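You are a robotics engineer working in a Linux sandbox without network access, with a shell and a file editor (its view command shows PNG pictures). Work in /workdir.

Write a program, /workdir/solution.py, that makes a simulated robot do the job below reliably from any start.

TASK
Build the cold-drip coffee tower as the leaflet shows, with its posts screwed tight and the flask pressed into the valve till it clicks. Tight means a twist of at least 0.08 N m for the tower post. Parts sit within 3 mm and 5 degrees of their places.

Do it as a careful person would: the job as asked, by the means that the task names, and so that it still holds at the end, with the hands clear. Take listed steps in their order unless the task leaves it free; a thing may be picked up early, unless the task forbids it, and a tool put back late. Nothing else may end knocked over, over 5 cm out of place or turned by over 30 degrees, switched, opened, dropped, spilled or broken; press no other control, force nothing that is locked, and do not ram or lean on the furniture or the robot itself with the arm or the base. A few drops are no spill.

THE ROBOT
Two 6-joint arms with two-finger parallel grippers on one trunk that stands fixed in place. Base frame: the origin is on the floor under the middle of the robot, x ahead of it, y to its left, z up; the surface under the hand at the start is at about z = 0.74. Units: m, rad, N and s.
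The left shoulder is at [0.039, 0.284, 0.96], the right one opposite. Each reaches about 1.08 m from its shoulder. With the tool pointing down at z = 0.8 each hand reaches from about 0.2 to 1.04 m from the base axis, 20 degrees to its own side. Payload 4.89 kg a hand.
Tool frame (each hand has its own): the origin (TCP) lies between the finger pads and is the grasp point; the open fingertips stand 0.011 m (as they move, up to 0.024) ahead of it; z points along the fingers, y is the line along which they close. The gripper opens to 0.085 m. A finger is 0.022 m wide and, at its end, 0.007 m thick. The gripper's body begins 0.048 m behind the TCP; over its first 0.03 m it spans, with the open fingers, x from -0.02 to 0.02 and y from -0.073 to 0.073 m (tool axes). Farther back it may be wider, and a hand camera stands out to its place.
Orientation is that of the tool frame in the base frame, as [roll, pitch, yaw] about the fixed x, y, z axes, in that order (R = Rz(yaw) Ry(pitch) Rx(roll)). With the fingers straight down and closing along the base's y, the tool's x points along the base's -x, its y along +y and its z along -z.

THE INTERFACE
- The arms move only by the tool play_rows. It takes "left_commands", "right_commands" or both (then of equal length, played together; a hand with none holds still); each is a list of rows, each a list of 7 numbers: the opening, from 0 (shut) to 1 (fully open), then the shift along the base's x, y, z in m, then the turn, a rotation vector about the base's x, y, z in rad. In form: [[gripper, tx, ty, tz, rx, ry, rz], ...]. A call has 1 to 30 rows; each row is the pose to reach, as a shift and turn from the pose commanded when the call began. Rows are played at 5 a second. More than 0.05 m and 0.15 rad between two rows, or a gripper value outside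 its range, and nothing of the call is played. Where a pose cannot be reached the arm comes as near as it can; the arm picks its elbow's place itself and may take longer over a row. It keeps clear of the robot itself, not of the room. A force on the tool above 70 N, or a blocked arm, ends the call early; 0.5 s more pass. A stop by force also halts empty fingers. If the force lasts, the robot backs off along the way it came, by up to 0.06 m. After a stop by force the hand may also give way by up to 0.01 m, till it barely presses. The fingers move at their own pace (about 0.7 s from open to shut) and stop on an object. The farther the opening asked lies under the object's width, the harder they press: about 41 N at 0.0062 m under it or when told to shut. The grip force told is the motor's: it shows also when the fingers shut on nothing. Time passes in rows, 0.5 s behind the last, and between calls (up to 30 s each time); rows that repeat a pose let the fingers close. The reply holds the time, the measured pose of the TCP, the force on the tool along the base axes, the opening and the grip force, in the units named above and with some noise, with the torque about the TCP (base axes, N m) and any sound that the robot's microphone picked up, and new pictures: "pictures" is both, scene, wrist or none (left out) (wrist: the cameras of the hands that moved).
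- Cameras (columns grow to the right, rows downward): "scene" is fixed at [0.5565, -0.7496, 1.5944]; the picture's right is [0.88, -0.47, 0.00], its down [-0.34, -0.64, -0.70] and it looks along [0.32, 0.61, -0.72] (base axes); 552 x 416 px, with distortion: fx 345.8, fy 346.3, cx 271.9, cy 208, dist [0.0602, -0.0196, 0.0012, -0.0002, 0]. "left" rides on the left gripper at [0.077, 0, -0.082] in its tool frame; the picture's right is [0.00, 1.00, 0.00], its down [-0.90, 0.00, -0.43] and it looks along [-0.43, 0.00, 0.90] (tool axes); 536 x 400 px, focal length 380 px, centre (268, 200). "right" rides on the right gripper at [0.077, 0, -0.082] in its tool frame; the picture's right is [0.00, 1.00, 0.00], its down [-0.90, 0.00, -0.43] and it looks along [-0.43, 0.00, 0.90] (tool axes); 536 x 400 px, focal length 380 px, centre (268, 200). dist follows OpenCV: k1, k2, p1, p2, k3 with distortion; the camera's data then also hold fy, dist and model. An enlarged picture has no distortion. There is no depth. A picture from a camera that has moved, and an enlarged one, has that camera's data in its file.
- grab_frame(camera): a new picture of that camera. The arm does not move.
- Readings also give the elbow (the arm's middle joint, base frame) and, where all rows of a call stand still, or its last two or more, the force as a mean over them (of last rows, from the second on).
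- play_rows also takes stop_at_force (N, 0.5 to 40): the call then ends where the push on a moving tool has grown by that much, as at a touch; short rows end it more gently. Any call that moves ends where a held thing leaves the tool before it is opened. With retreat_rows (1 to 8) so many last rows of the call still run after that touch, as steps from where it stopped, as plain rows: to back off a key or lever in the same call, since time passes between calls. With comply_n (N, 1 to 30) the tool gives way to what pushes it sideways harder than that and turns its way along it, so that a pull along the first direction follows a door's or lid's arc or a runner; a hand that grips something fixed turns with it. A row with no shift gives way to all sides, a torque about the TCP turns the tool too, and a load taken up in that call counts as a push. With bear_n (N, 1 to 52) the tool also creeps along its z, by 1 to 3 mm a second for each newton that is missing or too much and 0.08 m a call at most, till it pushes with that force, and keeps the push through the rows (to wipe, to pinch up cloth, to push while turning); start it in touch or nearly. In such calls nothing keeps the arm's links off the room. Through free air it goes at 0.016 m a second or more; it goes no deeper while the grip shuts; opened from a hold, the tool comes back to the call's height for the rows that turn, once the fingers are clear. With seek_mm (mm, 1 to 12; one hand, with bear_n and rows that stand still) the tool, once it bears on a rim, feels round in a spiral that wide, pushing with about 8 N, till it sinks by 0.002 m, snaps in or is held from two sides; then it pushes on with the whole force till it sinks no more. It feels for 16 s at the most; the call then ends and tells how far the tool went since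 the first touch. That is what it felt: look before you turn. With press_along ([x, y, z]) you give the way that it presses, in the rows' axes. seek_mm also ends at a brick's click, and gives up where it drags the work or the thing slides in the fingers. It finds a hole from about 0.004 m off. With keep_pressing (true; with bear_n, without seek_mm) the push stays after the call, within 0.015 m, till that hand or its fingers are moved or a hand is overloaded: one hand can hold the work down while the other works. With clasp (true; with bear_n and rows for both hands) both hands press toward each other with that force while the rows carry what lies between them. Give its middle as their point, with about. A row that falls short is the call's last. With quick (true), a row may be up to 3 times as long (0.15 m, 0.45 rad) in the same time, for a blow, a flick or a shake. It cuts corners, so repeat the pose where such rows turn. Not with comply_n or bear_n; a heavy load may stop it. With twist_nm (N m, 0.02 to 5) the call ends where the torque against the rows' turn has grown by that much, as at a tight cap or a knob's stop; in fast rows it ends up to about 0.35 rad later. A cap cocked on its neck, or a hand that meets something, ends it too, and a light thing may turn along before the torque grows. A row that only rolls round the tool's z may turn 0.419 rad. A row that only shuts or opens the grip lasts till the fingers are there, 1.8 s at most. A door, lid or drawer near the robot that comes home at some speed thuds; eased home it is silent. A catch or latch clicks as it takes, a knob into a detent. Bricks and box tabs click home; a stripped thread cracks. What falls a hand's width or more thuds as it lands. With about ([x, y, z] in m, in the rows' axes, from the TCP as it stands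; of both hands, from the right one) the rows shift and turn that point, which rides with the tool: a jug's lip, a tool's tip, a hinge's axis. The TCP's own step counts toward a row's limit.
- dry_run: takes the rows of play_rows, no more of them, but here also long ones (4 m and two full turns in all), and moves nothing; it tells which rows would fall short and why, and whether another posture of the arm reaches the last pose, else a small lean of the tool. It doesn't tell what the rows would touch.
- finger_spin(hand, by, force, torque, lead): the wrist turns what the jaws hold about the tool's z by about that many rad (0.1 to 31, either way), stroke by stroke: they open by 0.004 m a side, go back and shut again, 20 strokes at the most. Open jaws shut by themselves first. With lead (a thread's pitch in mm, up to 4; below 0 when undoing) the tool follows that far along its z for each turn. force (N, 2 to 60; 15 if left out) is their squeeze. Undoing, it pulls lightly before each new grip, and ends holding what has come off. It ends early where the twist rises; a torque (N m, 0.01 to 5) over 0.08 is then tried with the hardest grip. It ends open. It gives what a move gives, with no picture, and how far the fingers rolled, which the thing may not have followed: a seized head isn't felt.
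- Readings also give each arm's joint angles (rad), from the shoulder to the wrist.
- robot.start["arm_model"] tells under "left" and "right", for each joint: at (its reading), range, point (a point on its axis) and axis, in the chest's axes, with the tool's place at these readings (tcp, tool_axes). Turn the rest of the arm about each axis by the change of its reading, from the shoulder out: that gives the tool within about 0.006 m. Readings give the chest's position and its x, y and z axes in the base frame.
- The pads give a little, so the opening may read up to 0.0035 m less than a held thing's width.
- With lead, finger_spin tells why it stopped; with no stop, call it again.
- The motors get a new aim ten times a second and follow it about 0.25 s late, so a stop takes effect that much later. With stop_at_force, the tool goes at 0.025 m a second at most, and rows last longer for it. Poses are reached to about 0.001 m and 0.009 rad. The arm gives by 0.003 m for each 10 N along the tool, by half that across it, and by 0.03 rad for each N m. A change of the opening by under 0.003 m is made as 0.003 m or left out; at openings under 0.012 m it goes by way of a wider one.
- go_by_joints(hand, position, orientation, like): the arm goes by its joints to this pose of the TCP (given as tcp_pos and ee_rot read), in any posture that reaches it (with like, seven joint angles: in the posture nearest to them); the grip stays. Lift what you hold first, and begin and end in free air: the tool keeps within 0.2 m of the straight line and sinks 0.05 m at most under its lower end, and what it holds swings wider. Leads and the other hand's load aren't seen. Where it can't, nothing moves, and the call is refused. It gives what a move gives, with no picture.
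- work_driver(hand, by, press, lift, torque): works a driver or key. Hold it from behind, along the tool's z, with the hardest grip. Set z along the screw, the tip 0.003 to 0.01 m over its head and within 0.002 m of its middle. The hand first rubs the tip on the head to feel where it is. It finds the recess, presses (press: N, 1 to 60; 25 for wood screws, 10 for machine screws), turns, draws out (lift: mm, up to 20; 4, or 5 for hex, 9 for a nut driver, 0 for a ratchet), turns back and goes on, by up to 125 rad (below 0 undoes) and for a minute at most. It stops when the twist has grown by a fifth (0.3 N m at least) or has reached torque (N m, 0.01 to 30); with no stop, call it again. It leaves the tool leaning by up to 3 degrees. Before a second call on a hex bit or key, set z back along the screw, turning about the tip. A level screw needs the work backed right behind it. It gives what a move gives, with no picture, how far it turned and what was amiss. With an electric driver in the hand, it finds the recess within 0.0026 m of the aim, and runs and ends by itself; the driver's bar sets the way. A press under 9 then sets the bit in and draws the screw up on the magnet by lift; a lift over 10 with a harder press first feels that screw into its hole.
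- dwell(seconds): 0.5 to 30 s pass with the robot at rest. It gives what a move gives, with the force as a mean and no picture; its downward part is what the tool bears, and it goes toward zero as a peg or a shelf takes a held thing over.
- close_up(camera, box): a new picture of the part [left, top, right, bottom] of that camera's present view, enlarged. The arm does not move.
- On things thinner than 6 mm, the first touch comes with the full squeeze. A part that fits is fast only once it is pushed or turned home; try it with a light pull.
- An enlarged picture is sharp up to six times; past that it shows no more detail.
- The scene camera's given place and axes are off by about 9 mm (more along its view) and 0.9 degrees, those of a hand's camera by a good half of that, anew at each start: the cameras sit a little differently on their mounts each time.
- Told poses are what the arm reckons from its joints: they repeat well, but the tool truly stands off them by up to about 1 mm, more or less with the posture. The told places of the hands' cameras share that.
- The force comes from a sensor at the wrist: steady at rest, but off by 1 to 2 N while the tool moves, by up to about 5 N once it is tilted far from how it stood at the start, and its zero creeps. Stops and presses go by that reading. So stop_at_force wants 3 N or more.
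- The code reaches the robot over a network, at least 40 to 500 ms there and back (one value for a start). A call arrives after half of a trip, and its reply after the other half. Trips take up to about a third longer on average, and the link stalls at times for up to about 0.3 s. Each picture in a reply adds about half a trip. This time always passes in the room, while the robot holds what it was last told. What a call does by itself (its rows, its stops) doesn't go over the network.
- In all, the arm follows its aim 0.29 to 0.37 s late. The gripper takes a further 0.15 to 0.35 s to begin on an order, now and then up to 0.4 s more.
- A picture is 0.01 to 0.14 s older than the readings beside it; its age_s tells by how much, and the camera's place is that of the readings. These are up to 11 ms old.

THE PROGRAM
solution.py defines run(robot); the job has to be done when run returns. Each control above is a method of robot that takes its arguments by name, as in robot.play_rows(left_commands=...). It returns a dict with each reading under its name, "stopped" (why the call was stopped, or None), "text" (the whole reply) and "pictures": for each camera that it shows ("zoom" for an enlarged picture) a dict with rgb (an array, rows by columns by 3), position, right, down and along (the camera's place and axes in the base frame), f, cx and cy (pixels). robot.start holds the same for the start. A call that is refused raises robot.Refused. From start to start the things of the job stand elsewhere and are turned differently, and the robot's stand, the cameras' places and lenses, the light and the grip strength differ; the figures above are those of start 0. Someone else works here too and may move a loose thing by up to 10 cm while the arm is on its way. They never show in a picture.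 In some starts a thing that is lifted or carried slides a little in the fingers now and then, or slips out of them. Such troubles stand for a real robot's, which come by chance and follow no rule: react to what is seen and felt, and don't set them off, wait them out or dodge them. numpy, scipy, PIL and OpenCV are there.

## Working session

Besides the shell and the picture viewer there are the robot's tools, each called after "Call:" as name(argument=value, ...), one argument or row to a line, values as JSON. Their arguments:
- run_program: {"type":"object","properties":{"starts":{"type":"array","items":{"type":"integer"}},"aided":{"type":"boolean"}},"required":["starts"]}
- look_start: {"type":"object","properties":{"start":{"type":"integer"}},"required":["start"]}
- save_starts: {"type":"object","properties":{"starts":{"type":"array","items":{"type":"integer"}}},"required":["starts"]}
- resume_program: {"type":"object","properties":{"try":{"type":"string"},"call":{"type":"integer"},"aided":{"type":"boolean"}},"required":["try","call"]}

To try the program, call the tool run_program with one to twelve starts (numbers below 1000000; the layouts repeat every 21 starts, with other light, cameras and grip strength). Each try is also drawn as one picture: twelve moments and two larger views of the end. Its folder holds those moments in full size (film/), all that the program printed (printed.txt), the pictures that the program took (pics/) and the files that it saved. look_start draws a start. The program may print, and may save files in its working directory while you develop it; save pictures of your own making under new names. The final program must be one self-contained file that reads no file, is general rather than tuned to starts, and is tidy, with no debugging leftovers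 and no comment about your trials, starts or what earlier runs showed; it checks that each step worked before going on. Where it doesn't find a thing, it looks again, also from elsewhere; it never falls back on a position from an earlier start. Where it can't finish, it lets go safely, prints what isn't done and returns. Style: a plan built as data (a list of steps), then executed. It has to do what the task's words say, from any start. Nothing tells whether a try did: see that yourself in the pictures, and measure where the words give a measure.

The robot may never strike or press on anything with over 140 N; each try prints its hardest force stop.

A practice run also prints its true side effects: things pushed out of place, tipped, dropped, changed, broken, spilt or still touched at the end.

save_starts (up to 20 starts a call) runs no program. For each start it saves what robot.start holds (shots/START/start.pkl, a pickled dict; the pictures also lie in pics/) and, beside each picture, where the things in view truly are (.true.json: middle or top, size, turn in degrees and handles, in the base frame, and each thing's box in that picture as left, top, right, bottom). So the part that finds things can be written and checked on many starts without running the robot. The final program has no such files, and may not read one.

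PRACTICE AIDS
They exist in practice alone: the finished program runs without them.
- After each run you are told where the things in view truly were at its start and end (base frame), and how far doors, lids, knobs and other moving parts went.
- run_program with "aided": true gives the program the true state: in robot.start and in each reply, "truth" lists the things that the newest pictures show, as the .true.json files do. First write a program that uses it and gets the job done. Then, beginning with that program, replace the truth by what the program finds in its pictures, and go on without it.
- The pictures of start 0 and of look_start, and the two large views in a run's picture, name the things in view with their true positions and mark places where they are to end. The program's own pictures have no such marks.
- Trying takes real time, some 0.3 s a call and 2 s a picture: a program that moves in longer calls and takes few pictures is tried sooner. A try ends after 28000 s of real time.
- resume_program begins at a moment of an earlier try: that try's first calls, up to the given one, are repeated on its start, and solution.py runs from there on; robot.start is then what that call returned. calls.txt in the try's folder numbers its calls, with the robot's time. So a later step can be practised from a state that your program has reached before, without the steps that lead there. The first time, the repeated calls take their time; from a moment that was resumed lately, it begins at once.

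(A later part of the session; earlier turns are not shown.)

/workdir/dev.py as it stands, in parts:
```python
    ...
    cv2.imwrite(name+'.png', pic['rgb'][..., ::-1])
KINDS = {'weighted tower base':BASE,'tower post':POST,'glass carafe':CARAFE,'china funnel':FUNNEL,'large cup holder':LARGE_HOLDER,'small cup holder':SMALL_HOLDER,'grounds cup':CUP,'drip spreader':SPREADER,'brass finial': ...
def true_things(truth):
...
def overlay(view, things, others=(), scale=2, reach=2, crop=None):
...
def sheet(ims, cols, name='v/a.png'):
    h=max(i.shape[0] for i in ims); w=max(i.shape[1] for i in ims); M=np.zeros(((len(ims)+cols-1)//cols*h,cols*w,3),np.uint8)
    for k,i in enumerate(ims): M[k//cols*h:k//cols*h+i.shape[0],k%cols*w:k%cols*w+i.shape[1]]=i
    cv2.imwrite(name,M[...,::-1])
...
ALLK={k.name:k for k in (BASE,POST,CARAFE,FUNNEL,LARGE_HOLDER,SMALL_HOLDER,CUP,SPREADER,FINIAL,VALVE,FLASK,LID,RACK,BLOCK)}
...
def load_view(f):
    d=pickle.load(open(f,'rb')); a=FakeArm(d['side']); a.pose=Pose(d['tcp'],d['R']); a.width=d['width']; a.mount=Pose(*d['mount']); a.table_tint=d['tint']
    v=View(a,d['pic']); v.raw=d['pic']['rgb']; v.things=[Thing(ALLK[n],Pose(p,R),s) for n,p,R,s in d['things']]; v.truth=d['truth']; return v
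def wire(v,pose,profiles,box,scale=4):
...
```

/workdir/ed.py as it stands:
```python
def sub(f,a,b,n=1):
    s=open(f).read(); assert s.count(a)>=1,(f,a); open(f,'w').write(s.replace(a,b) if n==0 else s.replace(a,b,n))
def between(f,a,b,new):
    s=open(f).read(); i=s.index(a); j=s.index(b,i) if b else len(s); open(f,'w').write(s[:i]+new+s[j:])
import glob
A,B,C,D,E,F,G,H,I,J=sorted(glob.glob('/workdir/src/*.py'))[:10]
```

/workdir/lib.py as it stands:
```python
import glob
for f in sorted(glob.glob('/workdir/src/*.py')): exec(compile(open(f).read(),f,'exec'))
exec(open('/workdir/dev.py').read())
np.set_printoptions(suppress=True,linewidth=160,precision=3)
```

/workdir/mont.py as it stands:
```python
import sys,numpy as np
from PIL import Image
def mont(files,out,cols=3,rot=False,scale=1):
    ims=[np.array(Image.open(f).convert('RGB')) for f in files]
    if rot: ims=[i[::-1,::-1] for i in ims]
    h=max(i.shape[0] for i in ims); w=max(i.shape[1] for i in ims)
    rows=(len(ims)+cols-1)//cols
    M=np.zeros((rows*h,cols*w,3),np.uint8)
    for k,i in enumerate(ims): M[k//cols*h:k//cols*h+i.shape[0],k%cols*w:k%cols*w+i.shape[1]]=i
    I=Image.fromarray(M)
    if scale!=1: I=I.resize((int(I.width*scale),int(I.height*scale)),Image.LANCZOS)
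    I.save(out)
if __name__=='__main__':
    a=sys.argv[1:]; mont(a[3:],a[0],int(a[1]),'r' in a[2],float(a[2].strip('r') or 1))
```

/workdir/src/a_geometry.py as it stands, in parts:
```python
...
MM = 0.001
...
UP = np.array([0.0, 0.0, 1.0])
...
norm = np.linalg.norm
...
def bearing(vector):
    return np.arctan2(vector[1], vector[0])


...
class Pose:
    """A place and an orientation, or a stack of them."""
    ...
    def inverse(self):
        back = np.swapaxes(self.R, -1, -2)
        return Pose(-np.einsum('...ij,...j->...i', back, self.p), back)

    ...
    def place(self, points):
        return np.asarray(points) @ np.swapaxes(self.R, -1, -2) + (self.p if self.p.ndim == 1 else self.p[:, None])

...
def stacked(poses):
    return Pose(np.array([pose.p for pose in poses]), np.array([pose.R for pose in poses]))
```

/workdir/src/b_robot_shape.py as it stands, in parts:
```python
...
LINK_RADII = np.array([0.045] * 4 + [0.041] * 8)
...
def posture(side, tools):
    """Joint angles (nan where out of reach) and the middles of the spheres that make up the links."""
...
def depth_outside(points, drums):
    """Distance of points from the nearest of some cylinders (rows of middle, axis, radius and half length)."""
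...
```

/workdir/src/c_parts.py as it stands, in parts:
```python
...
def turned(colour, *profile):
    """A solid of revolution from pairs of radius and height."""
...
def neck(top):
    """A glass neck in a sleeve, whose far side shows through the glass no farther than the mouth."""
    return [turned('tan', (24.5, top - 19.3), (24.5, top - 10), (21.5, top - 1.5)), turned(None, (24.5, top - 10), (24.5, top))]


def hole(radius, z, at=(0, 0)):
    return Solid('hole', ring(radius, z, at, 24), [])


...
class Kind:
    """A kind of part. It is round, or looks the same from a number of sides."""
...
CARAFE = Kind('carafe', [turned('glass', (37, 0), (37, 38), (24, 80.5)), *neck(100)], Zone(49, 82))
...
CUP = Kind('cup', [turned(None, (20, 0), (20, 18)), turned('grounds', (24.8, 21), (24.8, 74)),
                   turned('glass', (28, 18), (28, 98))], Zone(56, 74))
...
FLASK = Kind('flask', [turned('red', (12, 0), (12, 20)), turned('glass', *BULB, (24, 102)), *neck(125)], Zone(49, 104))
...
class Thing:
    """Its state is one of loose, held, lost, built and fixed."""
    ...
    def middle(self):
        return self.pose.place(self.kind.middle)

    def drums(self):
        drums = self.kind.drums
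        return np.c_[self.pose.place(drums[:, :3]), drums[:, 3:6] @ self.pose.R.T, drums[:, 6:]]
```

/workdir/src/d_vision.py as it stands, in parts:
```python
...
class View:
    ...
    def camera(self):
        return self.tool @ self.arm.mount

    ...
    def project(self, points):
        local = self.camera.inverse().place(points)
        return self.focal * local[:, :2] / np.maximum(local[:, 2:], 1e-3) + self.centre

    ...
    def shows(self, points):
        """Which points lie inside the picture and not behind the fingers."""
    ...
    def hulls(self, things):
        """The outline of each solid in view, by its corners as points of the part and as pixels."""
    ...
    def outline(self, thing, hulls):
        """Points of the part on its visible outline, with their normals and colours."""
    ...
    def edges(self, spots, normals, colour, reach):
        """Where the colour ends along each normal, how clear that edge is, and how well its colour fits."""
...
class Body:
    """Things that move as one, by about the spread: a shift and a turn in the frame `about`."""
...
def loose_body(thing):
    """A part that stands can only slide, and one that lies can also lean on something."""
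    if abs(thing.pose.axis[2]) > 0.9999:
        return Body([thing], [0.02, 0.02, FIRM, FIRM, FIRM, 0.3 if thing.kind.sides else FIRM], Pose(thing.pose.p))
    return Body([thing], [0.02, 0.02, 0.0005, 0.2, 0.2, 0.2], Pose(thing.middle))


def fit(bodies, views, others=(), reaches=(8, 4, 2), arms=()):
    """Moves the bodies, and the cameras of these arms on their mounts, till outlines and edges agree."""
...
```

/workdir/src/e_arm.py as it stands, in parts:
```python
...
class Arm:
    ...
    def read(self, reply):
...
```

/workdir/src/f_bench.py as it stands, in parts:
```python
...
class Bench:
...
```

```bash
cd /workdir; rm -f v/a.png; ls runs/022_start2/fit09[4-9]* runs/022_start2/fit10*; python3 mont.py v/a.png 3 1 runs/022_start2/fit094* runs/022_start2/fit095* runs/022_start2/fit096* $(ls runs/022_start2/fit097* | head -1) runs/022_start2/fit099* runs/022_start2/fit100*; echo; cut -c1-200 runs/022_start3/log.txt | grep -v true-est | tail -32
```

```text
runs/022_start2/fit094_097.jpg
runs/022_start2/fit095_098.jpg
runs/022_start2/fit096_099.jpg
runs/022_start2/fit097_100.jpg
runs/022_start2/fit097_101.jpg
runs/022_start2/fit098_102.jpg
runs/022_start2/fit099_103.jpg
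runs/022_start2/fit100_104.jpg
runs/022_start2/fit101_105.jpg

0/0 == step 0 find the parts t 0.00 cpu 1 MB 101
50/20 mounts [1.1 3.4 1.1] [-2.6 1.7 0.2] [('flask', [0.761, -0.372]), ('block', [0.743, -0.297])]
50/20 == step 1 set the base in its place t 167.40 cpu 52 MB 384
50/20 site [0.695 -0.045 0.740] from [0.930 0.122 0.740]
50/20 take carafe right tilt 0.00 under
54/21 locate carafe [0.8 1.7 0.0] tilt 0.00 support 0.24
54/21 TROUBLE the carafe is not where it was
54/21 == step 1 set the base in its place t 210.30 cpu 63 MB 384
54/21 site [0.695 -0.045 0.740] from [0.930 0.122 0.740]
62/25 found again carafe [0.734 -0.096 0.790] tilt 0.00
62/25 take carafe right tilt 0.00 under
64/26 locate carafe [0.4 1.5 0.0] tilt 0.00 support 0.23
64/26 TROUBLE the carafe is not where it was
64/26 == step 1 set the base in its place t 245.60 cpu 77 MB 384
64/26 site [0.695 -0.045 0.740] from [0.930 0.122 0.740]
72/30 found again carafe [0.734 -0.096 0.790] tilt 0.00
72/30 take carafe right tilt 0.00 under
74/31 locate carafe [1.3 0.3 0.0] tilt 0.00 support 0.26
74/31 TROUBLE the carafe is not where it was
```

View /workdir/v/a.png

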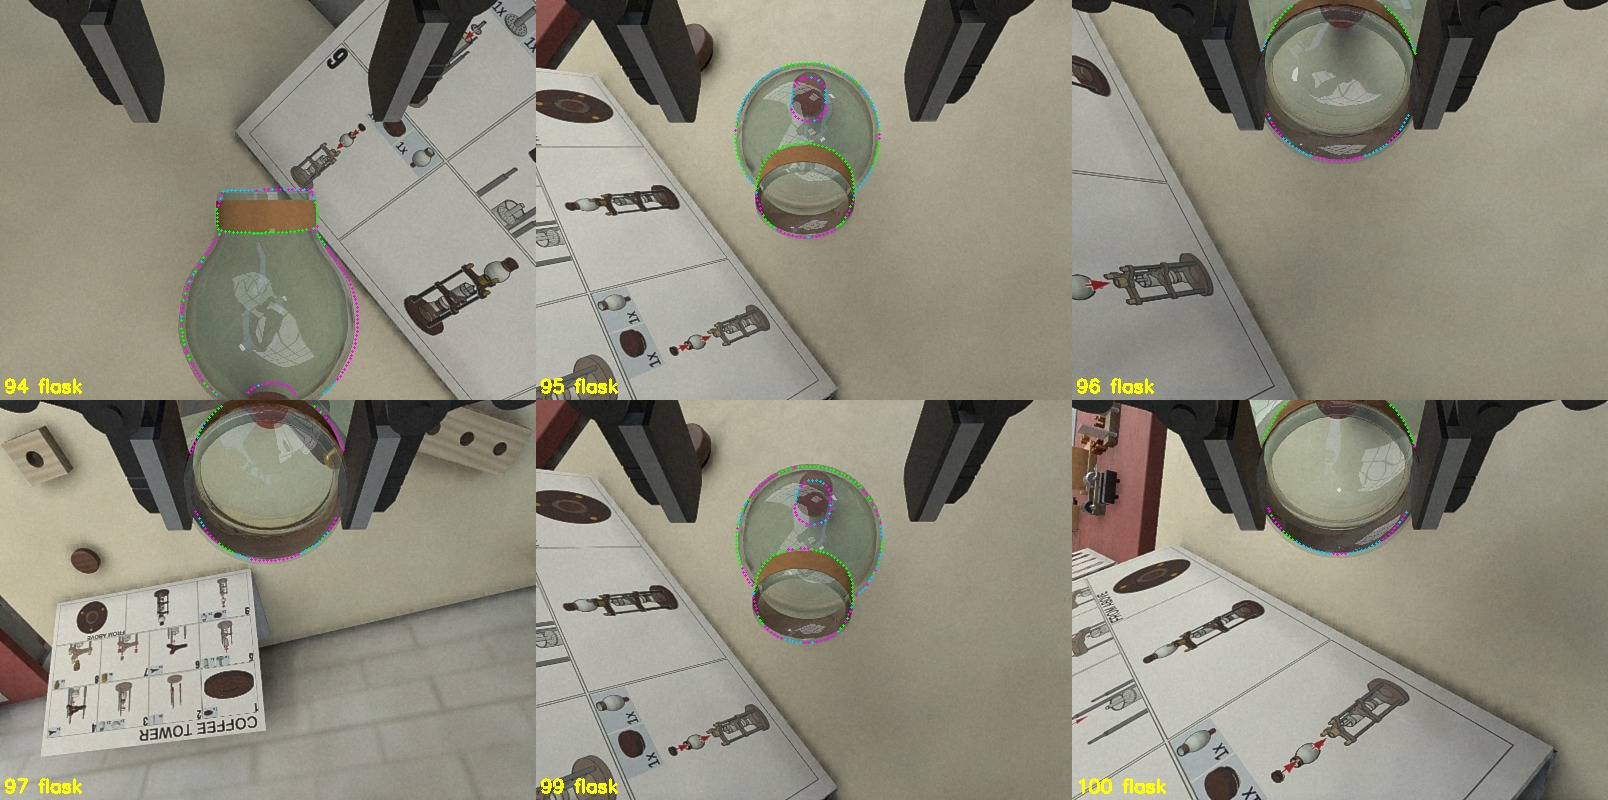

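```bash
cd /workdir; rm -f v/a.png; cat > v/t.py <<'E'
exec(open('lib.py').read())
v=load_view('runs/022_start2/view100.pkl'); b=Bench(v.things)
fl=[t for t in v.things if t.kind is FLASK][0]
j,links=posture('right',stacked([v.tool]))
print('link gaps',(depth_outside(links[0],b.drums(fl))-LINK_RADII)/MM, j)
v=load_view('runs/022_start2/view096.pkl'); j,links=posture('right',stacked([v.tool]))
print('link gaps ok grasp',(depth_outside(links[0],b.drums(fl))-LINK_RADII)/MM, j)
ims=[]
for f in ('022_start3/view021','022_start2/view0%d'%0,'022_start0/view0','022_start1/view0'):
    pass
import re
for r in range(4):
    for l in open('runs/022_start%d/log.txt'%r):
        if 'locate carafe' in l or 'locate cup' in l:
            n=int(l.split()[0].split('/')[1]); v=load_view('runs/022_start%d/view%03d.pkl'%(r,n))
            k=CARAFE if 'carafe' in l else CUP
            t=[t for t in v.things if t.kind is k][0]; body=fit([loose_body(t)],[v],v.things,(16,8,4,2)); print(r,n,k.name,body.support,body.snugness,body.marks)
            if len(ims)<8 and not (r==3 and n>22): ims.append(overlay(v,[t],v.things,scale=2,crop=400))
sheet(ims,4)
E
python3 v/t.py
```

```text
link gaps [ 84.916  93.553 112.63  144.921 120.444  79.469  39.167  -9.075  24.605  51.117  65.926  46.181] [[0.259 1.297 0.704 2.499 2.374 2.785]]
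link gaps ok grasp [216.033 205.225 206.901 222.088 251.77  219.977 177.535 117.054 145.176 177.04  215.625 215.521] [[0.082 1.3   0.344 1.754 1.645 2.345]]
0 21 carafe 0.3197278911564626 0.4033011616212579 147
0 42 carafe 0.43537414965986393 0.6796203033550179 147
1 45 carafe 0.3006993006993007 0.4739963054817344 143
2 41 carafe 0.38513513513513514 0.6964257739964144 148
2 60 cup 0.5906735751295337 0.7491920533015556 193
3 21 carafe 0.2357142857142857 0.34927479842032494 140
3 26 carafe 0.22857142857142856 0.36583681488248504 140
3 31 carafe 0.2642857142857143 0.39344090849238944 140
```

View /workdir/v/a.png

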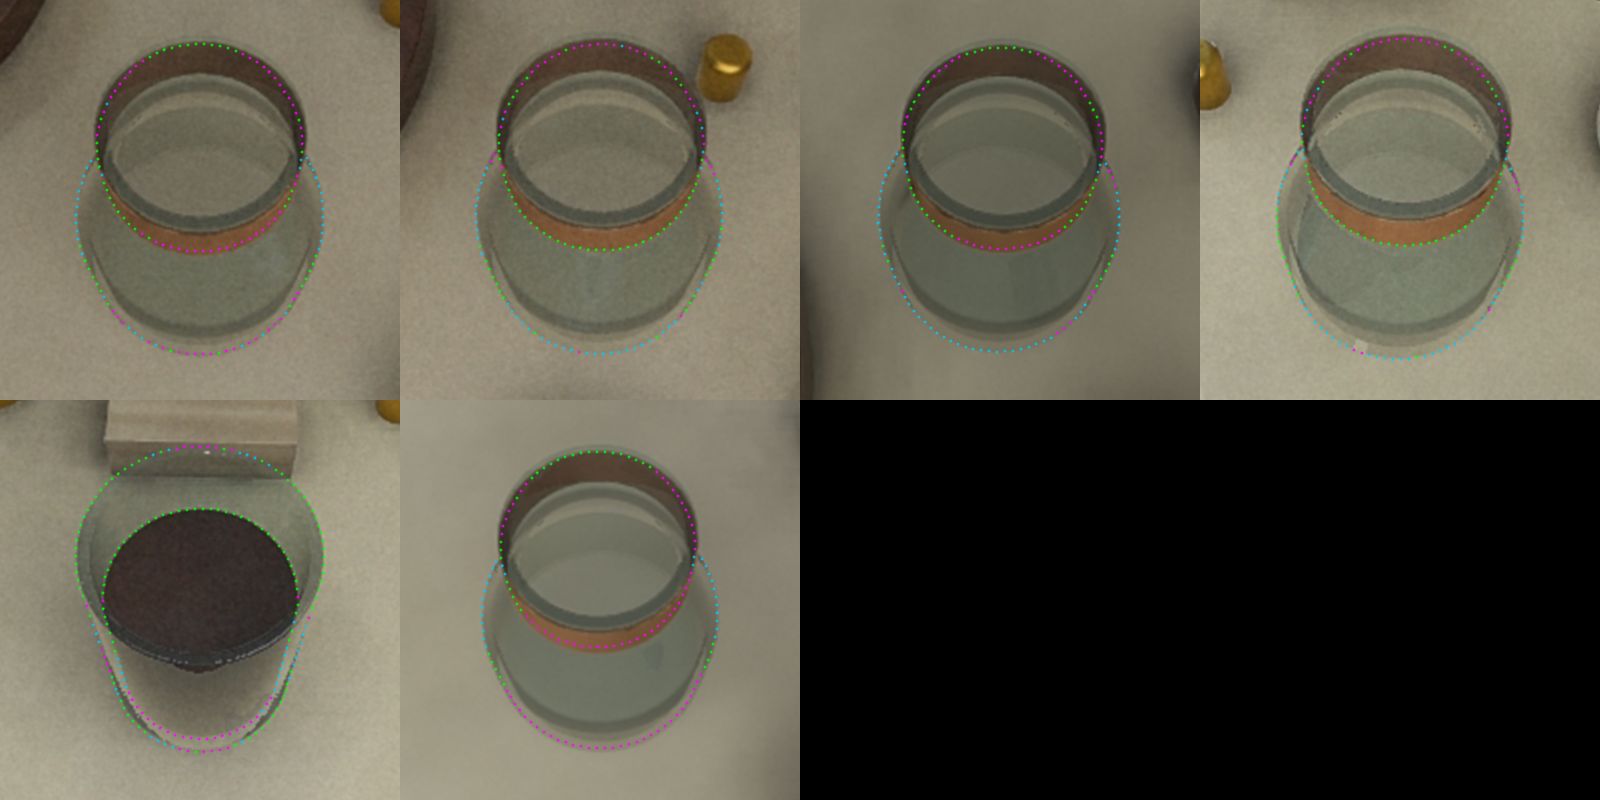

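```bash
cd /workdir; rm -f v/a.png; cat > v/t.py <<'E'
exec(open('lib.py').read())
import glob
# rank views of the carafe/flask by elevation
out=[]
for f in sorted(glob.glob('runs/022_start*/view*.pkl')):
    d=pickle.load(open(f,'rb')); cam=Pose(d['tcp'],d['R'])@Pose(*d['mount'])
    for n,p,R,s in d['things']:
        if n in('carafe','flask') and s in('loose','built') and int(f[-7:-4])>20:
            top=p+R[:,2]*(0.09 if n=='carafe' else 0.115); l=cam.inverse().place(top); uv=380*l[:2]/l[2]
            if 0<l[2]<0.34 and abs(uv[0])<200 and abs(uv[1])<140: out.append((n,f,round(l[2],3),round(np.degrees(np.arccos((cam.p-top)@R[:,2]/norm(l)))),s))
for o in sorted(out,key=lambda o:(o[0],o[3])): print(o[0],o[1][5:],*o[2:],end=' | ')
pickle.dump(out,open('v/necks.pkl','wb'))
E
python3 v/t.py
```

```text
carafe 022_start0/view046.pkl 0.317 13 loose | carafe 022_start0/view049.pkl 0.316 13 built | carafe 022_start0/view051.pkl 0.315 13 built | carafe 022_start1/view049.pkl 0.321 13 loose | carafe 022_start1/view052.pkl 0.323 13 built | carafe 022_start1/view054.pkl 0.321 13 built | carafe 022_start2/view046.pkl 0.317 14 loose | carafe 022_start2/view049.pkl 0.322 14 built | carafe 022_start2/view051.pkl 0.322 14 built | carafe 022_start2/view062.pkl 0.323 14 built | carafe 022_start2/view063.pkl 0.323 14 built | carafe 022_start2/view066.pkl 0.325 14 built | carafe 022_start2/view067.pkl 0.325 14 built | carafe 022_start0/view021.pkl 0.181 23 loose | carafe 022_start0/view042.pkl 0.182 23 loose | carafe 022_start1/view045.pkl 0.187 23 loose | carafe 022_start3/view021.pkl 0.191 23 loose | carafe 022_start3/view026.pkl 0.192 23 loose | carafe 022_start3/view031.pkl 0.191 23 loose | carafe 022_start0/view050.pkl 0.174 24 built | carafe 022_start1/view053.pkl 0.179 24 built |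 carafe 022_start2/view041.pkl 0.181 26 loose | carafe 022_start2/view050.pkl 0.18 26 built | carafe 022_start3/view024.pkl 0.2 40 loose | carafe 022_start3/view025.pkl 0.2 40 loose | carafe 022_start3/view029.pkl 0.2 40 loose | carafe 022_start3/view030.pkl 0.2 40 loose | flask 022_start2/view095.pkl 0.189 39 loose | flask 022_start2/view099.pkl 0.189 39 loose | flask 022_start2/view094.pkl 0.186 89 loose | 
```

```bash
cd /workdir; rm -f v/a.png; cat > v/t.py <<'E'
exec(open('lib.py').read())
ims=[]
for f,k,top in (('022_start3/view024',CARAFE,100),('022_start3/view021',CARAFE,100),('022_start2/view094',FLASK,125),('022_start2/view095',FLASK,125)):
    v=load_view('runs/%s.pkl'%f); t=[t for t in v.things if t.kind is k][0]; fit([loose_body(t)],[v],v.things,(16,8,4,2))
    c=v.project(t.pose.place(np.array([[0,0,(top-10)*MM]])))[0].astype(int); r=66
    ims.append(wire(v,t.pose,[([(24.5,top-19.3)],(0,255,0)),([(24.5,top-10)],(255,0,0)),([(21.5,top-1.5)],(0,100,255)),([(24.5,top)],(255,255,0))],(c[0]-r,c[1]-r,c[0]+r,c[1]+r),6))
sheet(ims,2)
E
python3 v/t.py
```

```text
(no output)
```

View /workdir/v/a.png

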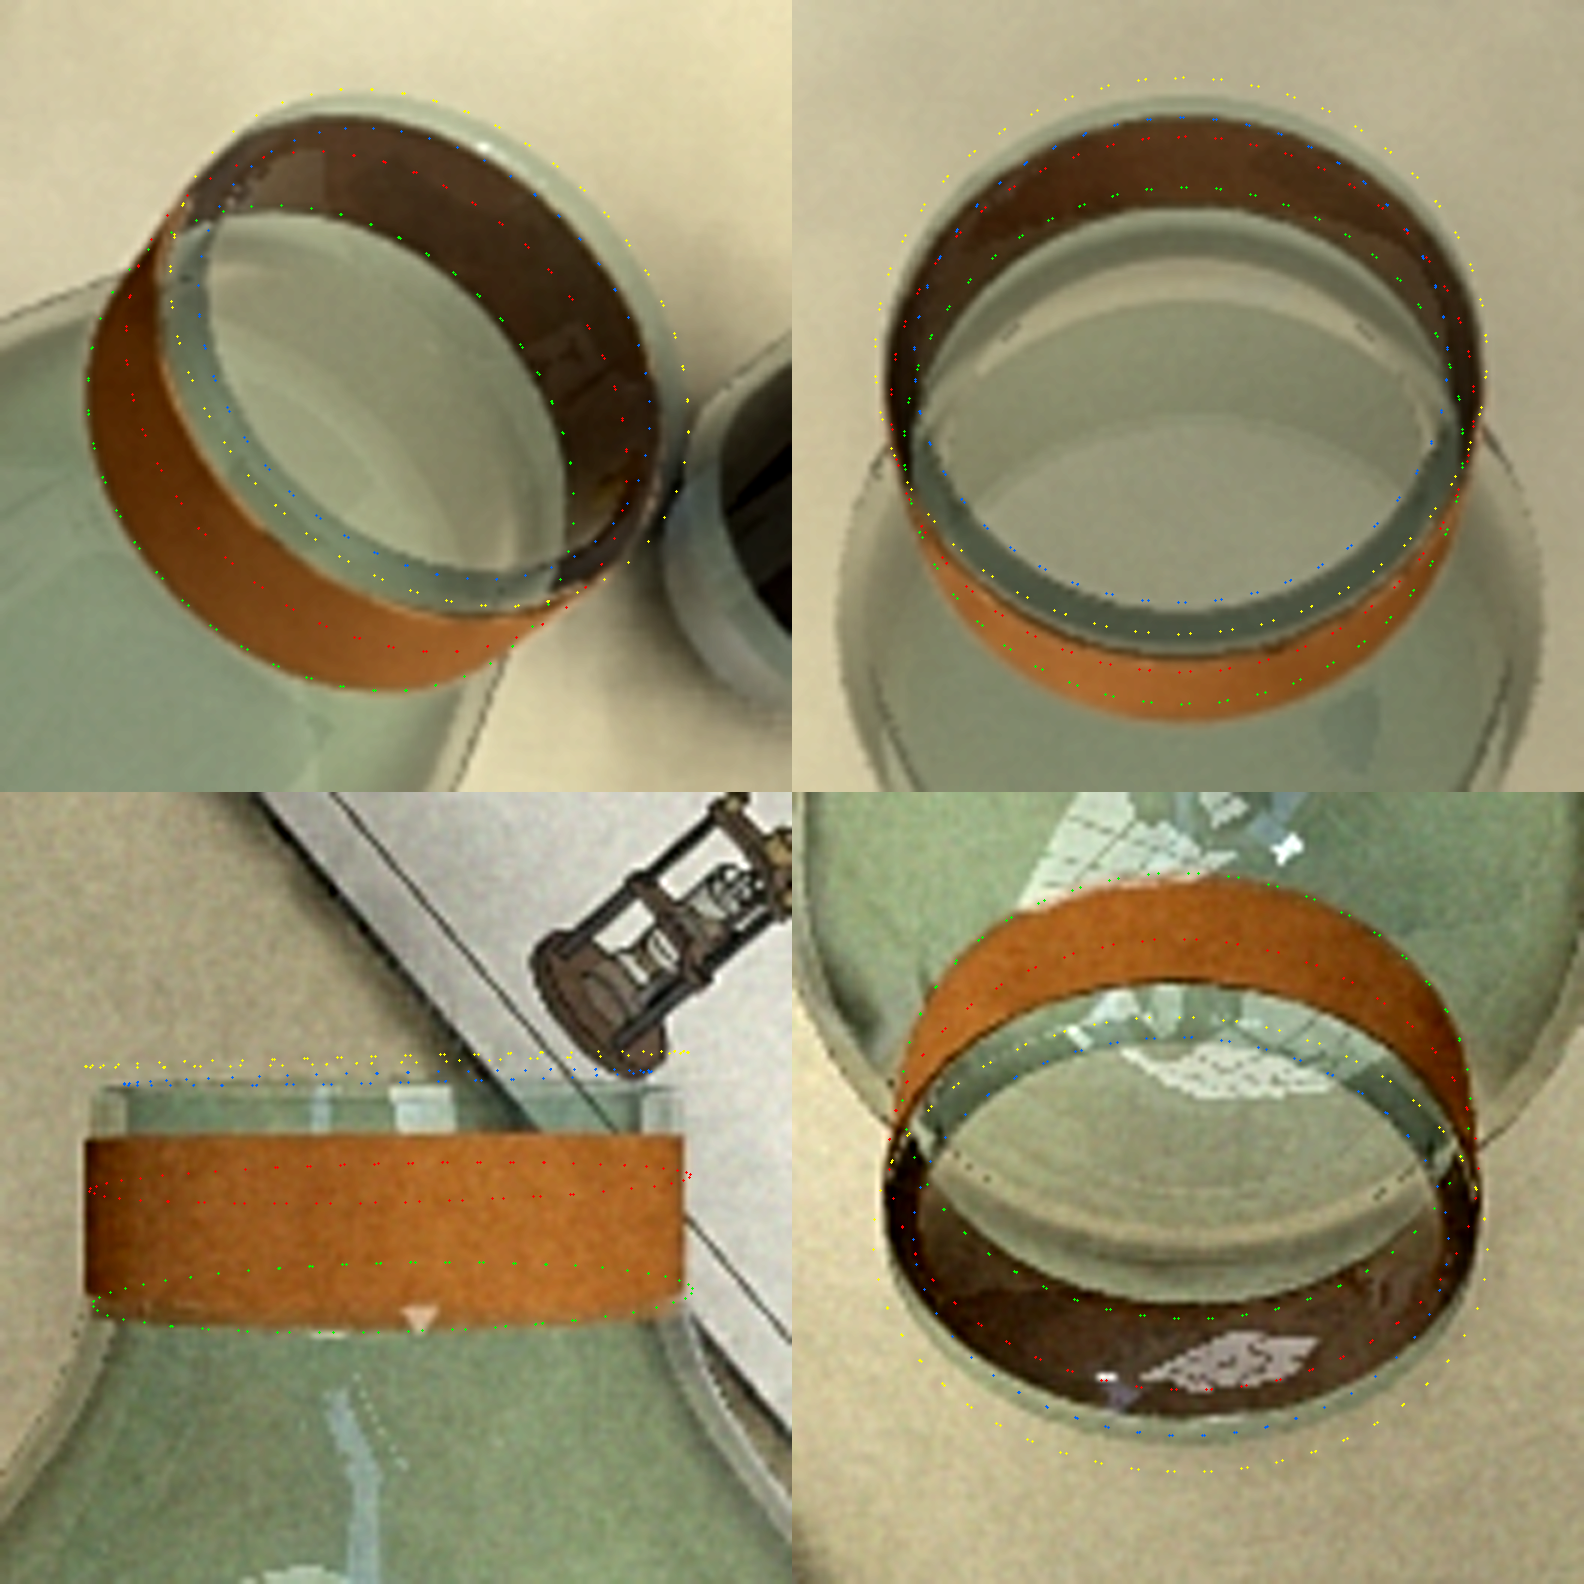

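```bash
cd /workdir; rm -f v/a.png; cat > v/t.py <<'E'
exec(open('lib.py').read())
import glob
sets=[]
for r,ns in ((3,[21,24,25]),(0,[21]),(1,[45]),(2,[41])):
    vs=[load_view('runs/022_start%d/view%03d.pkl'%(r,n)) for n in ns]
    t=[t for t in vs[0].things if t.kind is CARAFE][0]
    for n in range(1,21):
        v=load_view('runs/022_start%d/view%03d.pkl'%(r,n)); v.arm.mount=Pose(*pickle.load(open('runs/022_start%d/view%03d.pkl'%(r,[m for m in range(21,60) if glob.glob('runs/022_start%d/view%03d.pkl'%(r,m)) and pickle.load(open('runs/022_start%d/view%03d.pkl'%(r,m),'rb'))['side']==v.arm.side][0] if r!=3 else 21),'rb'))['mount']) if (r!=3 or v.arm.side=='right') else None
        if v.arm.mount is not None and v.shows(t.middle[None])[0] and norm(v.camera.p-t.middle)<0.45: vs.append(v)
    sets.append((vs,t,[u for u in vs[0].things if u is not t])); print(r,len(vs))
def resid(q,pairs=None):
    k=Kind('c',[turned('glass',(q[3],0),(q[3],q[4]),(24,q[5])),turned('tan',(q[0],q[1]),(q[0],q[2]))]); out=[]
    for si,(vs,t,others) in enumerate(sets):
        g=Thing(k,t.pose); fit([loose_body(g)],vs,others,(4,2)); t.pose=g.pose
        for v in vs:
            for P,N,c in v.outline(g,v.hulls({g,*others})):
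                uv=v.project(g.pose.place(P)); e,cl,h=v.edges(uv,N,c,3); d=norm(v.camera.p-g.middle)/380/MM
                out.append(np.c_[np.full(len(P),c=='tan'),P[:,2]/MM,((e-uv)*N).sum(1)*d,cl,h,(g.pose.place(P)-v.camera.p)[:,:2]@np.ones(2)*0+d])
    return np.vstack(out)
q=[24.4,81,96,37,38,80.5]
o=resid(q)
for name,m in (('tan lo',(o[:,0]==1)&(o[:,1]<82)),('tan side',(o[:,0]==1)&(o[:,1]>82)&(o[:,1]<95)),('tan hi',(o[:,0]==1)&(o[:,1]>95)),('g0',(o[:,0]==0)&(o[:,1]<1)),('g0-38',(o[:,0]==0)&(o[:,1]>1)&(o[:,1]<37)),('g38',(o[:,0]==0)&(abs(o[:,1]-38)<1)),('gcone',(o[:,0]==0)&(o[:,1]>39))):
    print(name,m.sum(),np.percentile(o[m,2],[15,50,85]) if m.any() else 0,'clarity',o[m,3].mean(),'hue',o[m,4].mean())
for vs,t,others in sets:
    k=Kind('c',[turned('glass',(q[3],0),(q[3],q[4]),(24,q[5])),turned('tan',(q[0],q[1]),(q[0],q[2]))]); g=Thing(k,t.pose); b=fit([loose_body(g)],vs[:1],others); print(b.support,b.snugness,(g.pose.p-t.pose.p)/MM)
E
python3 v/t.py
```

```text
3 3
0 5
1 5
2 1
tan lo 328 [-0.011  0.307  0.636] clarity 1.0 hue 0.9999999994863715
tan side 66 [-0.288  0.118  0.471] clarity 1.0 hue 0.7086083516416796
tan hi 393 [-0.549  0.004  0.322] clarity 0.9991702153756662 hue 0.7456014833221516
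g0 363 [-0.921 -0.193  0.144] clarity 0.902088510110143 hue 0.350826779576527
g0-38 122 [-1.98  -0.097  0.35 ] clarity 0.9618221465995863 hue 0.5486723626518459
g38 205 [-0.57  -0.157  0.363] clarity 0.980349224610356 hue 0.3406802979088909
gcone 87 [-2.607 -0.155  0.629] clarity 0.9831571767082552 hue 0.3242298459731361
0.5422535211267606 0.9611976350717021 [-0.056 -0.009  0.   ]
0.5704697986577181 0.9397070647888643 [ 0.006 -0.204  0.   ]
0.5 0.905274788664521 [-0.128 -0.303  0.   ]
0.5364238410596026 0.9183175244607898 [-0.     0.001  0.   ]
```

```bash
cd /workdir; rm -f v/a.png; cat > v/e.py <<'E'
exec(open('ed.py').read())
between(C,'def neck(top):','def hole(','''def neck(top):
    """A glass neck in a sleeve."""
    return [turned('tan', (24.5, top - 19.5), (24.5, top - 4)), turned(None, (24, top - 4), (24, top))]


''')
E
python3 v/e.py; cat > v/t.py <<'E'
exec(open('lib.py').read())
vs=[load_view('runs/022_start2/view%03d.pkl'%n) for n in (94,95)]
for n in range(1,21):
    v=load_view('runs/022_start2/view%03d.pkl'%n)
    if v.arm.side=='right': v.arm.mount=vs[0].arm.mount; vs.append(v)
t=[t for t in vs[0].things if t.kind is FLASK][0]; others=[u for u in vs[0].things if u is not t and u.state!='built']
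vs=[v for v in vs if v.shows(t.middle[None])[0]]; print(len(vs))
print([x for x in vs[0].truth if 'flask' in x['name']][0])
print('before',t.middle,np.degrees(t.pose.tilt),np.degrees(bearing(t.pose.axis)))
b=fit([loose_body(t)],vs,others,(8,4,2,2)); print(t.middle,np.degrees(t.pose.tilt),np.degrees(bearing(t.pose.axis)),b.support,b.snugness, 'low',t.pose.place(FLASK.points)[:,2].min())
out=[]
for v in vs:
    for P,N,c in v.outline(t,v.hulls({t,*others})):
        uv=v.project(t.pose.place(P)); e,cl,h=v.edges(uv,N,c,4); d=norm(v.camera.p-t.middle)/380/MM
        out.append(np.c_[P[:,2]/MM,((e-uv)*N).sum(1)*d,cl,h])
o=np.vstack(out)
for a,b_ in ((-1,1),(1,19),(19,21),(21,30),(30,45),(45,60),(60,75),(75,88),(88,103),(104,106),(106,120),(120,122)):
    m=(o[:,0]>a)&(o[:,0]<=b_)
    if m.any(): print(a,b_,m.sum(),np.percentile(o[m,1],[15,50,85]),o[m,2:].mean(0))
sheet([overlay(v,[t],others,scale=2 if i<2 else 4,crop=500) for i,v in enumerate(vs[:6])],3)
E
python3 v/t.py
```

```text
7
{'name': 'flask lid', 'centre': [0.93, -0.466, 0.75], 'size': [0.052, 0.052, 0.02], 'yaw': 85.0, 'tilt': 0, 'foot_top_z': [0.74, 0.76]}
before [ 0.945 -0.268  0.783] 64.81379654498872 52.85965228219135
[ 0.945 -0.268  0.781] 64.51118263513035 53.22330450410802 0.5997375328083989 0.6523065905504984 low 0.7377795517608101
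-1 1 45 [-0.313  0.27   1.067] [1.    0.773]
1 19 42 [-0.756 -0.436  0.104] [1.    0.786]
19 21 61 [-1.458 -0.971 -0.112] [1.    0.434]
21 30 30 [-2.967 -2.131 -1.371] [1.    0.588]
30 45 86 [-2.372 -1.695 -0.886] [0.993 0.583]
45 60 80 [-2.207 -1.188 -0.587] [0.981 0.577]
60 75 69 [-1.485 -0.829 -0.299] [0.992 0.641]
75 88 55 [-1.306 -0.137  0.344] [0.989 0.721]
88 103 46 [-1.775 -0.132  1.013] [0.993 0.892]
104 106 99 [-1.293 -0.248  0.128] [1.    0.973]
106 120 45 [-0.649  0.023  0.391] [1.    0.944]
120 122 102 [-2.065 -1.71  -1.013] [1.    0.753]
```

View /workdir/v/a.png

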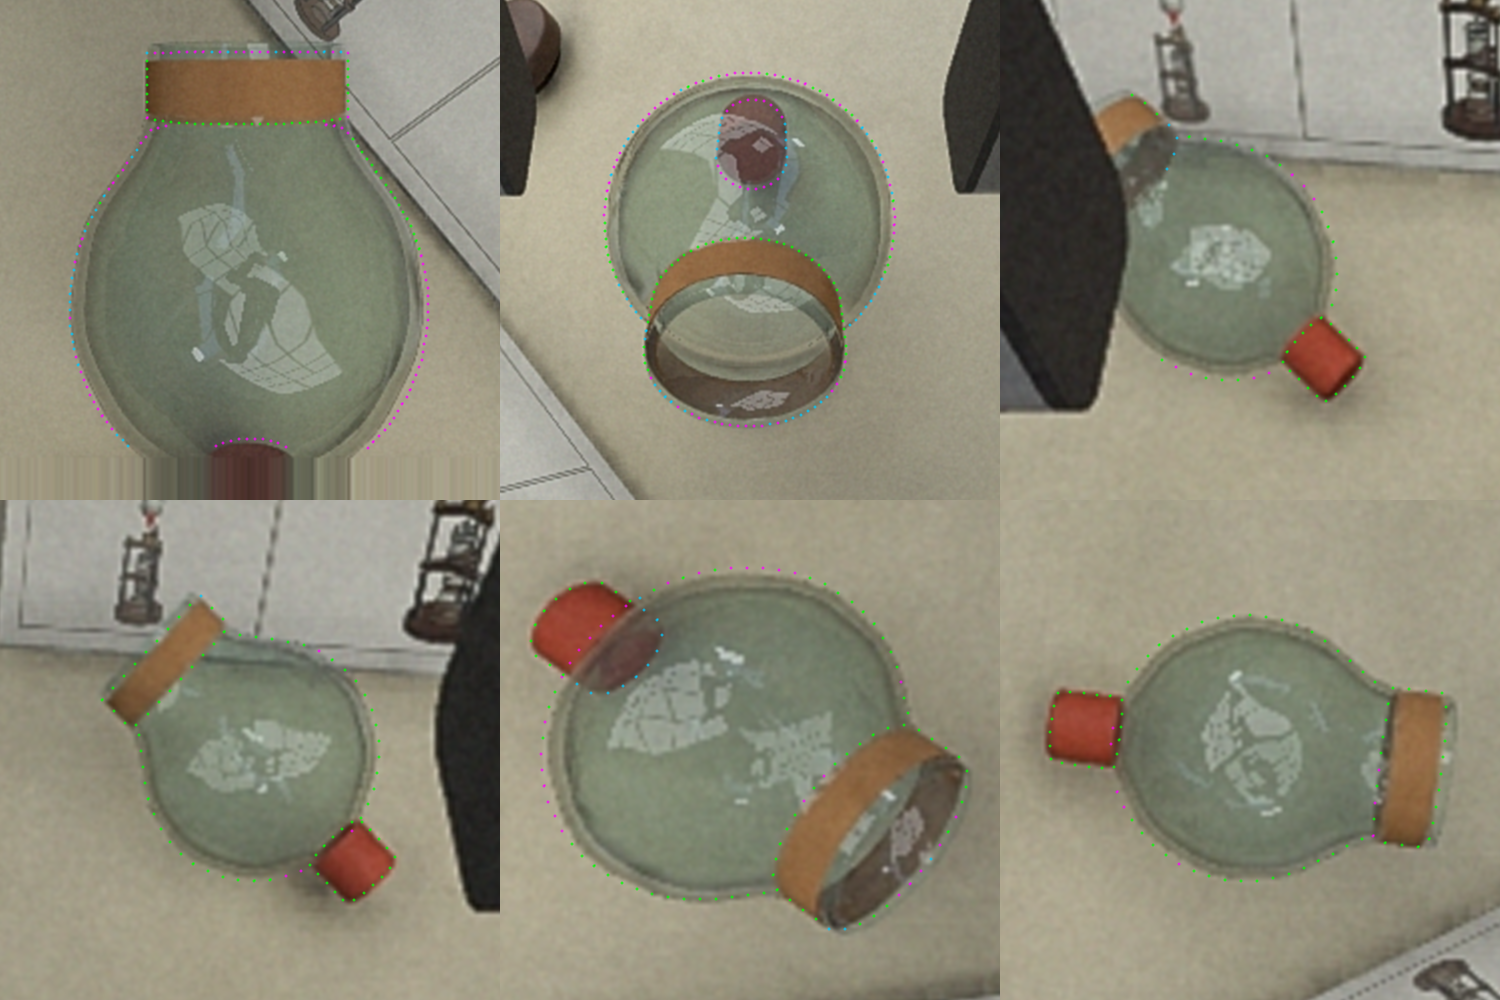

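```bash
cd /workdir; cat > v/t.py <<'E'
exec(open('lib.py').read())
import glob
sets=[]
for r in range(4):
    mounts={}
    for f in sorted(glob.glob('runs/022_start%d/state01*.pkl'%r))[:1]:
        d=pickle.load(open(f,'rb')); mounts={s:Pose(*a[:2]) for s,a in d['arms'].items()}; T=[Thing(ALLK[n],Pose(p,R),s) for n,p,R,s in d['things']]
    t=[u for u in T if u.kind is FLASK][0]; vs=[]
    for n in list(range(1,21))+([94,95] if r==2 else []):
        v=load_view('runs/022_start%d/view%03d.pkl'%(r,n)); v.arm.mount=mounts[v.arm.side]
        if v.shows(t.middle[None])[0] and norm(v.camera.p-t.middle)<0.52: vs.append(v); tr=[x for x in v.truth if x['name']=='water flask']
    print(r,len(vs),np.degrees(t.pose.tilt),tr); sets.append((vs,t,[u for u in T if u is not t]))
def kind(q):
    return Kind('f',[turned('red',(q[0],0),(q[0],q[1])),turned('glass',*[(q[2]*np.sin(a),q[3]-q[2]*np.cos(a)) for a in np.linspace(0.28,2.2,12)],(24,q[4])),turned('tan',(24.5,q[5]),(24.5,q[6]))])
def marks(q):
    k=kind(q); M=[]
    for vs,t,others in sets:
        g=Thing(k,t.pose); body=Body([g],[.02,.02,.02,.2,.2,.2],Pose(g.middle)); fit([body],vs,others,(4,2)); t.pose=g.pose
        for v in vs:
            for P,N,c in v.outline(g,v.hulls({g,*others})):
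                uv=v.project(g.pose.place(P)); e,cl,h=v.edges(uv,N,c,3)
                def dn(D): return ((v.project(g.pose.place(P+D*MM))-uv)*N).sum(1)
                rad=P*[1,1,0]/norm(P[:,:2],axis=1)[:,None]; z=P[:,2:]/MM; J=np.zeros((len(P),7)); up=UP*np.ones((len(P),1))
                if c=='red': J[:,0]=dn(rad); J[:,1]=dn(up*z/q[1])
                if c=='glass':
                    n=P/MM-[0,0,q[3]]; n/=norm(n,axis=1)[:,None]; w=np.clip((z-87)/(q[4]-87),0,1)
                    J[:,2]=dn(n*(1-w)); J[:,3]=dn(up*(1-w)); J[:,4]=dn(up*w)
                if c=='tan':
                    w=(z-q[5])/(q[6]-q[5]); J[:,5]=dn(up*(1-w)); J[:,6]=dn(up*w)
                M.append(np.c_[J,((e-uv)*N).sum(1),cl])
    return np.vstack(M)
q=np.array([12,20,42.2,62,102,105.3,119.5])
for it in range(6):
    M=marks(q); w=M[:,8]/(1+(M[:,7]/0.7)**2); J=M[:,:7]
    q=q+np.linalg.solve(J.T@(J*w[:,None])+np.eye(7),J.T@(w*M[:,7]))*1.3; print(q,np.mean(abs(M[:,7])<1))
for vs,t,o in sets: print(t.middle,np.degrees(t.pose.tilt),t.pose.p[2],t.pose.place(kind(q).points)[:,2].min())
E
python3 v/t.py
```

```text
0 2 63.8387214722429 [{'name': 'water flask', 'centre': [0.571, -0.354, 0.781], 'size': [0.086, 0.086, 0.125], 'yaw': -107.0, 'tilt': 65, 'foot_top_z': [0.706, 0.856], 'handles': [[0.556, -0.31, 0.802]]}]
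1 6 1.2074182697257333e-06 [{'name': 'water flask', 'centre': [0.825, -0.203, 0.808], 'size': [0.086, 0.086, 0.125], 'yaw': -71.0, 'tilt': 0, 'foot_top_z': [0.746, 0.871], 'handles': [[0.825, -0.203, 0.86]]}]
2 5 64.81379654498872 [{'name': 'water flask', 'centre': [0.943, -0.271, 0.781], 'size': [0.086, 0.086, 0.125], 'yaw': -44.0, 'tilt': 65, 'foot_top_z': [0.707, 0.855], 'handles': [[0.972, -0.234, 0.802]]}]
3 2 83.16480226534203 [{'name': 'water flask', 'centre': [0.761, -0.37, 0.783], 'size': [0.086, 0.086, 0.125], 'yaw': 76.0, 'tilt': 83, 'foot_top_z': [0.733, 0.834], 'handles': [[0.748, -0.419, 0.789]]}]
[ 11.78   19.411  42.171  62.368 102.523 105.418 119.242] 0.7329234972677595
[ 11.702  19.425  42.133  62.587 102.693 105.4   119.187] 0.7640990371389271
[ 11.702  19.438  42.099  62.737 102.764 105.376 119.163] 0.777087646652864
[ 11.682  19.509  42.071  62.893 102.866 105.365 119.149] 0.7721954576737784
[ 11.686  19.566  42.045  62.972 102.881 105.349 119.153] 0.777087646652864
[ 11.673  19.614  42.02   63.058 102.806 105.346 119.157] 0.7641379310344828
[ 0.57  -0.353  0.782] 65.86903507459336 0.7566589103270239 0.7404225913050281
[ 0.826 -0.203  0.81 ] 0.012897209626052009 0.7476821470353749 0.7476795159158758
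[ 0.945 -0.268  0.782] 65.0771901243372 0.7552428523401871 0.7397624263249298
[ 0.761 -0.371  0.784] 83.48097687007497 0.7769447164764756 0.7420734751433052
```

```bash
cd /workdir; awk '/== step 8/{f=1} /== step 9/{f=0} f' runs/022_start2/log.txt | cut -c1-170; awk '$1==172{f=1} $1==184{f=0} f' runs/022_start2/trace.txt | cut -c1-150
```

```text
162/40 == step 8 put the carafe in the recess t 722.40 cpu 141 MB 388
162/40 take carafe right tilt 0.00 under
165/41 locate carafe [-0.2 0.7 0.0] tilt 0.00 support 0.39
168/41   width 47.60 force [1.9 -0.4 -0.4]
169/42     true-est *caraf [-0.9 -0.8 -0. ] t0
169/42   stands 0.50 [0.7 0.5 0.0]
173/43     true-est *caraf [-0.6 -1.8  0.1] t0
173/43   hold was 0.50 scan -0:0.47 0:0.46 8:0.23 12:0.24 16:0.25 20:0.22 23:0.25 28:0.24
173/43   tower [0.3 1.0] 0.23 support 0.83 343
177/44     true-est base [-0.9 -1.6  0. ] t0 *caraf [-0.4 -2.  -0.4] t0
177/44   hold was 0.50 scan 0:0.45 0:0.37 7:0.28 13:0.22 15:0.22 21:0.22 24:0.21 27:0.25
177/44   tower [0.1 -0.1] 0.05 support 0.71 365
181/44   lower False [-7.0 2.8 7.7] push [-0.4 0.2 0.3]
183/44   lower True [-7.4 2.4 5.9] push [-0.0 0.3 2.9]
186/45     true-est base [-1.  -1.5  0. ] t0 *caraf [-0.5 -1.4  0.1] t0
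186/45   hold was 0.50 scan 0:0.43 0:0.44 7:0.23 12:0.24 16:0.27 21:0.24 24:0.23 26:0.22
186/45   tower [-0.1 -0.2] -0.03 support 0.70 364
190/45   lower False [-0.0 -0.4 15.6] push [0.5 -0.0 0.0]
192/45   lower False [0.1 -0.1 7.8] push [0.6 -0.1 0.3]
194/45   lower True [-0.3 0.0 3.9] push [0.3 1.2 2.4]
197/45   lower True [-0.0 0.5 0.5] push [0.7 0.1 2.1]
200/46 confirm carafe [0.8 0.6 0.0] merit 0.51 0.22 72
172 t754 r play_r 9 [ 38.6  19.8 -88.7] p [ 700.1  -19.5 1073. ] F [ 1.5  0.1 -1.7] T [-0.02, 0.24, 0.02] w47.6 
      off [-5.5  1.8 -8.3] [10.2 11.6  9.1]
173 t755 r play_r 1 [0. 0. 0.] p [ 700.2  -19.5 1072.5] F [ 1.4 -0.2 -1.2] T [0.06, 0.2, 0.01] w47.6 
      off [-5.4  1.8 -8.8] [10.3 11.6  0.1]
174 t757 r play_r 2 [ 0.3  1.  -8.8] p [ 700.3  -18.4 1064. ] F [ 1.4 -0.8 -1.9] T [0.11, 0.21, 0.03] w47.6 
      off [-5.7  1.8 -8.5] [10.3 11.6 -0. ]
175 t764 r play_r 30 [   0.    0. -149.] p [699.7 -18.4 914.9] F [ 1.4 -0.1 -1.7] T [0.04, 0.19, 0.01] w47.6 
      off [-6.3  1.8 -8.6] [10.3 11.6 -0. ]
176 t765 r play_r 3 [  0.    0.  -14.9] p [700.1 -18.3 900.1] F [ 1.7 -0.4 -1.5] T [0.09, 0.22, 0.02] w47.6 
      off [-5.9  1.9 -8.5] [12.2 10.4 -0. ]
177 t766 r play_r 1 [0. 0. 0.] p [700.  -18.3 900. ] F [ 1.7 -0.2 -1.7] T [0.06, 0.24, 0.03] w47.6 
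      off [-6.   1.9 -8.6] [10.2 10.6 -0. ]
178 t768 r play_r 2 [ 0.1 -0.1 -8.6] p [699.6 -18.4 891.2] F [ 1.8 -0.7 -2. ] T [0.13, 0.26, 0.01] w47.6 
      off [-6.5  1.9 -8.8] [10.2 10.6 -0. ]
179 t770 r play_r 3 [ 0.  0. -0.] p [699.7 -18.4 891.4] F [ 1.8 -0.6 -1.8] T [0.12, 0.26, 0.01] w47.6 
      off [-6.4  1.9 -8.6] [10.2 10.6 -0. ]
180 t772 r play_r 8 [  0.    0.  -30.8] p [700.1 -18.5 860.1] F [ 1.4 -0.6 -1.6] T [0.13, 0.2, 0.03] w47.6 
      off [-6.   1.8 -9.1] [10.2 10.6 -0. ]
181 t773 r play_r 3 [-0. -0. -0.] p [700.1 -18.5 860.3] F [ 1.6 -0.6 -1.7] T [0.13, 0.23, 0.04] w47.6 
      off [-6.   1.8 -8.9] [10.2 10.6 -0. ]
182 t775 r play_r 7 [  0.    0.  -12.7] p [700.4 -18.3 858.9] F [1.7 0.6 0. ] T [0.05, 0.3, 0.01] w47.6 {'stopped': "stopped in row 4 (right hand): th
183 t776 r play_r 3 [-0. -0. -1.] p [699.9 -18.9 858.5] F [ 1.7 -0.3  2.2] T [0.09, 0.31, -0.01] w47.6 
      off [-0.5 -0.6  0.6] [-2.1 -0.8 -0. ]
```

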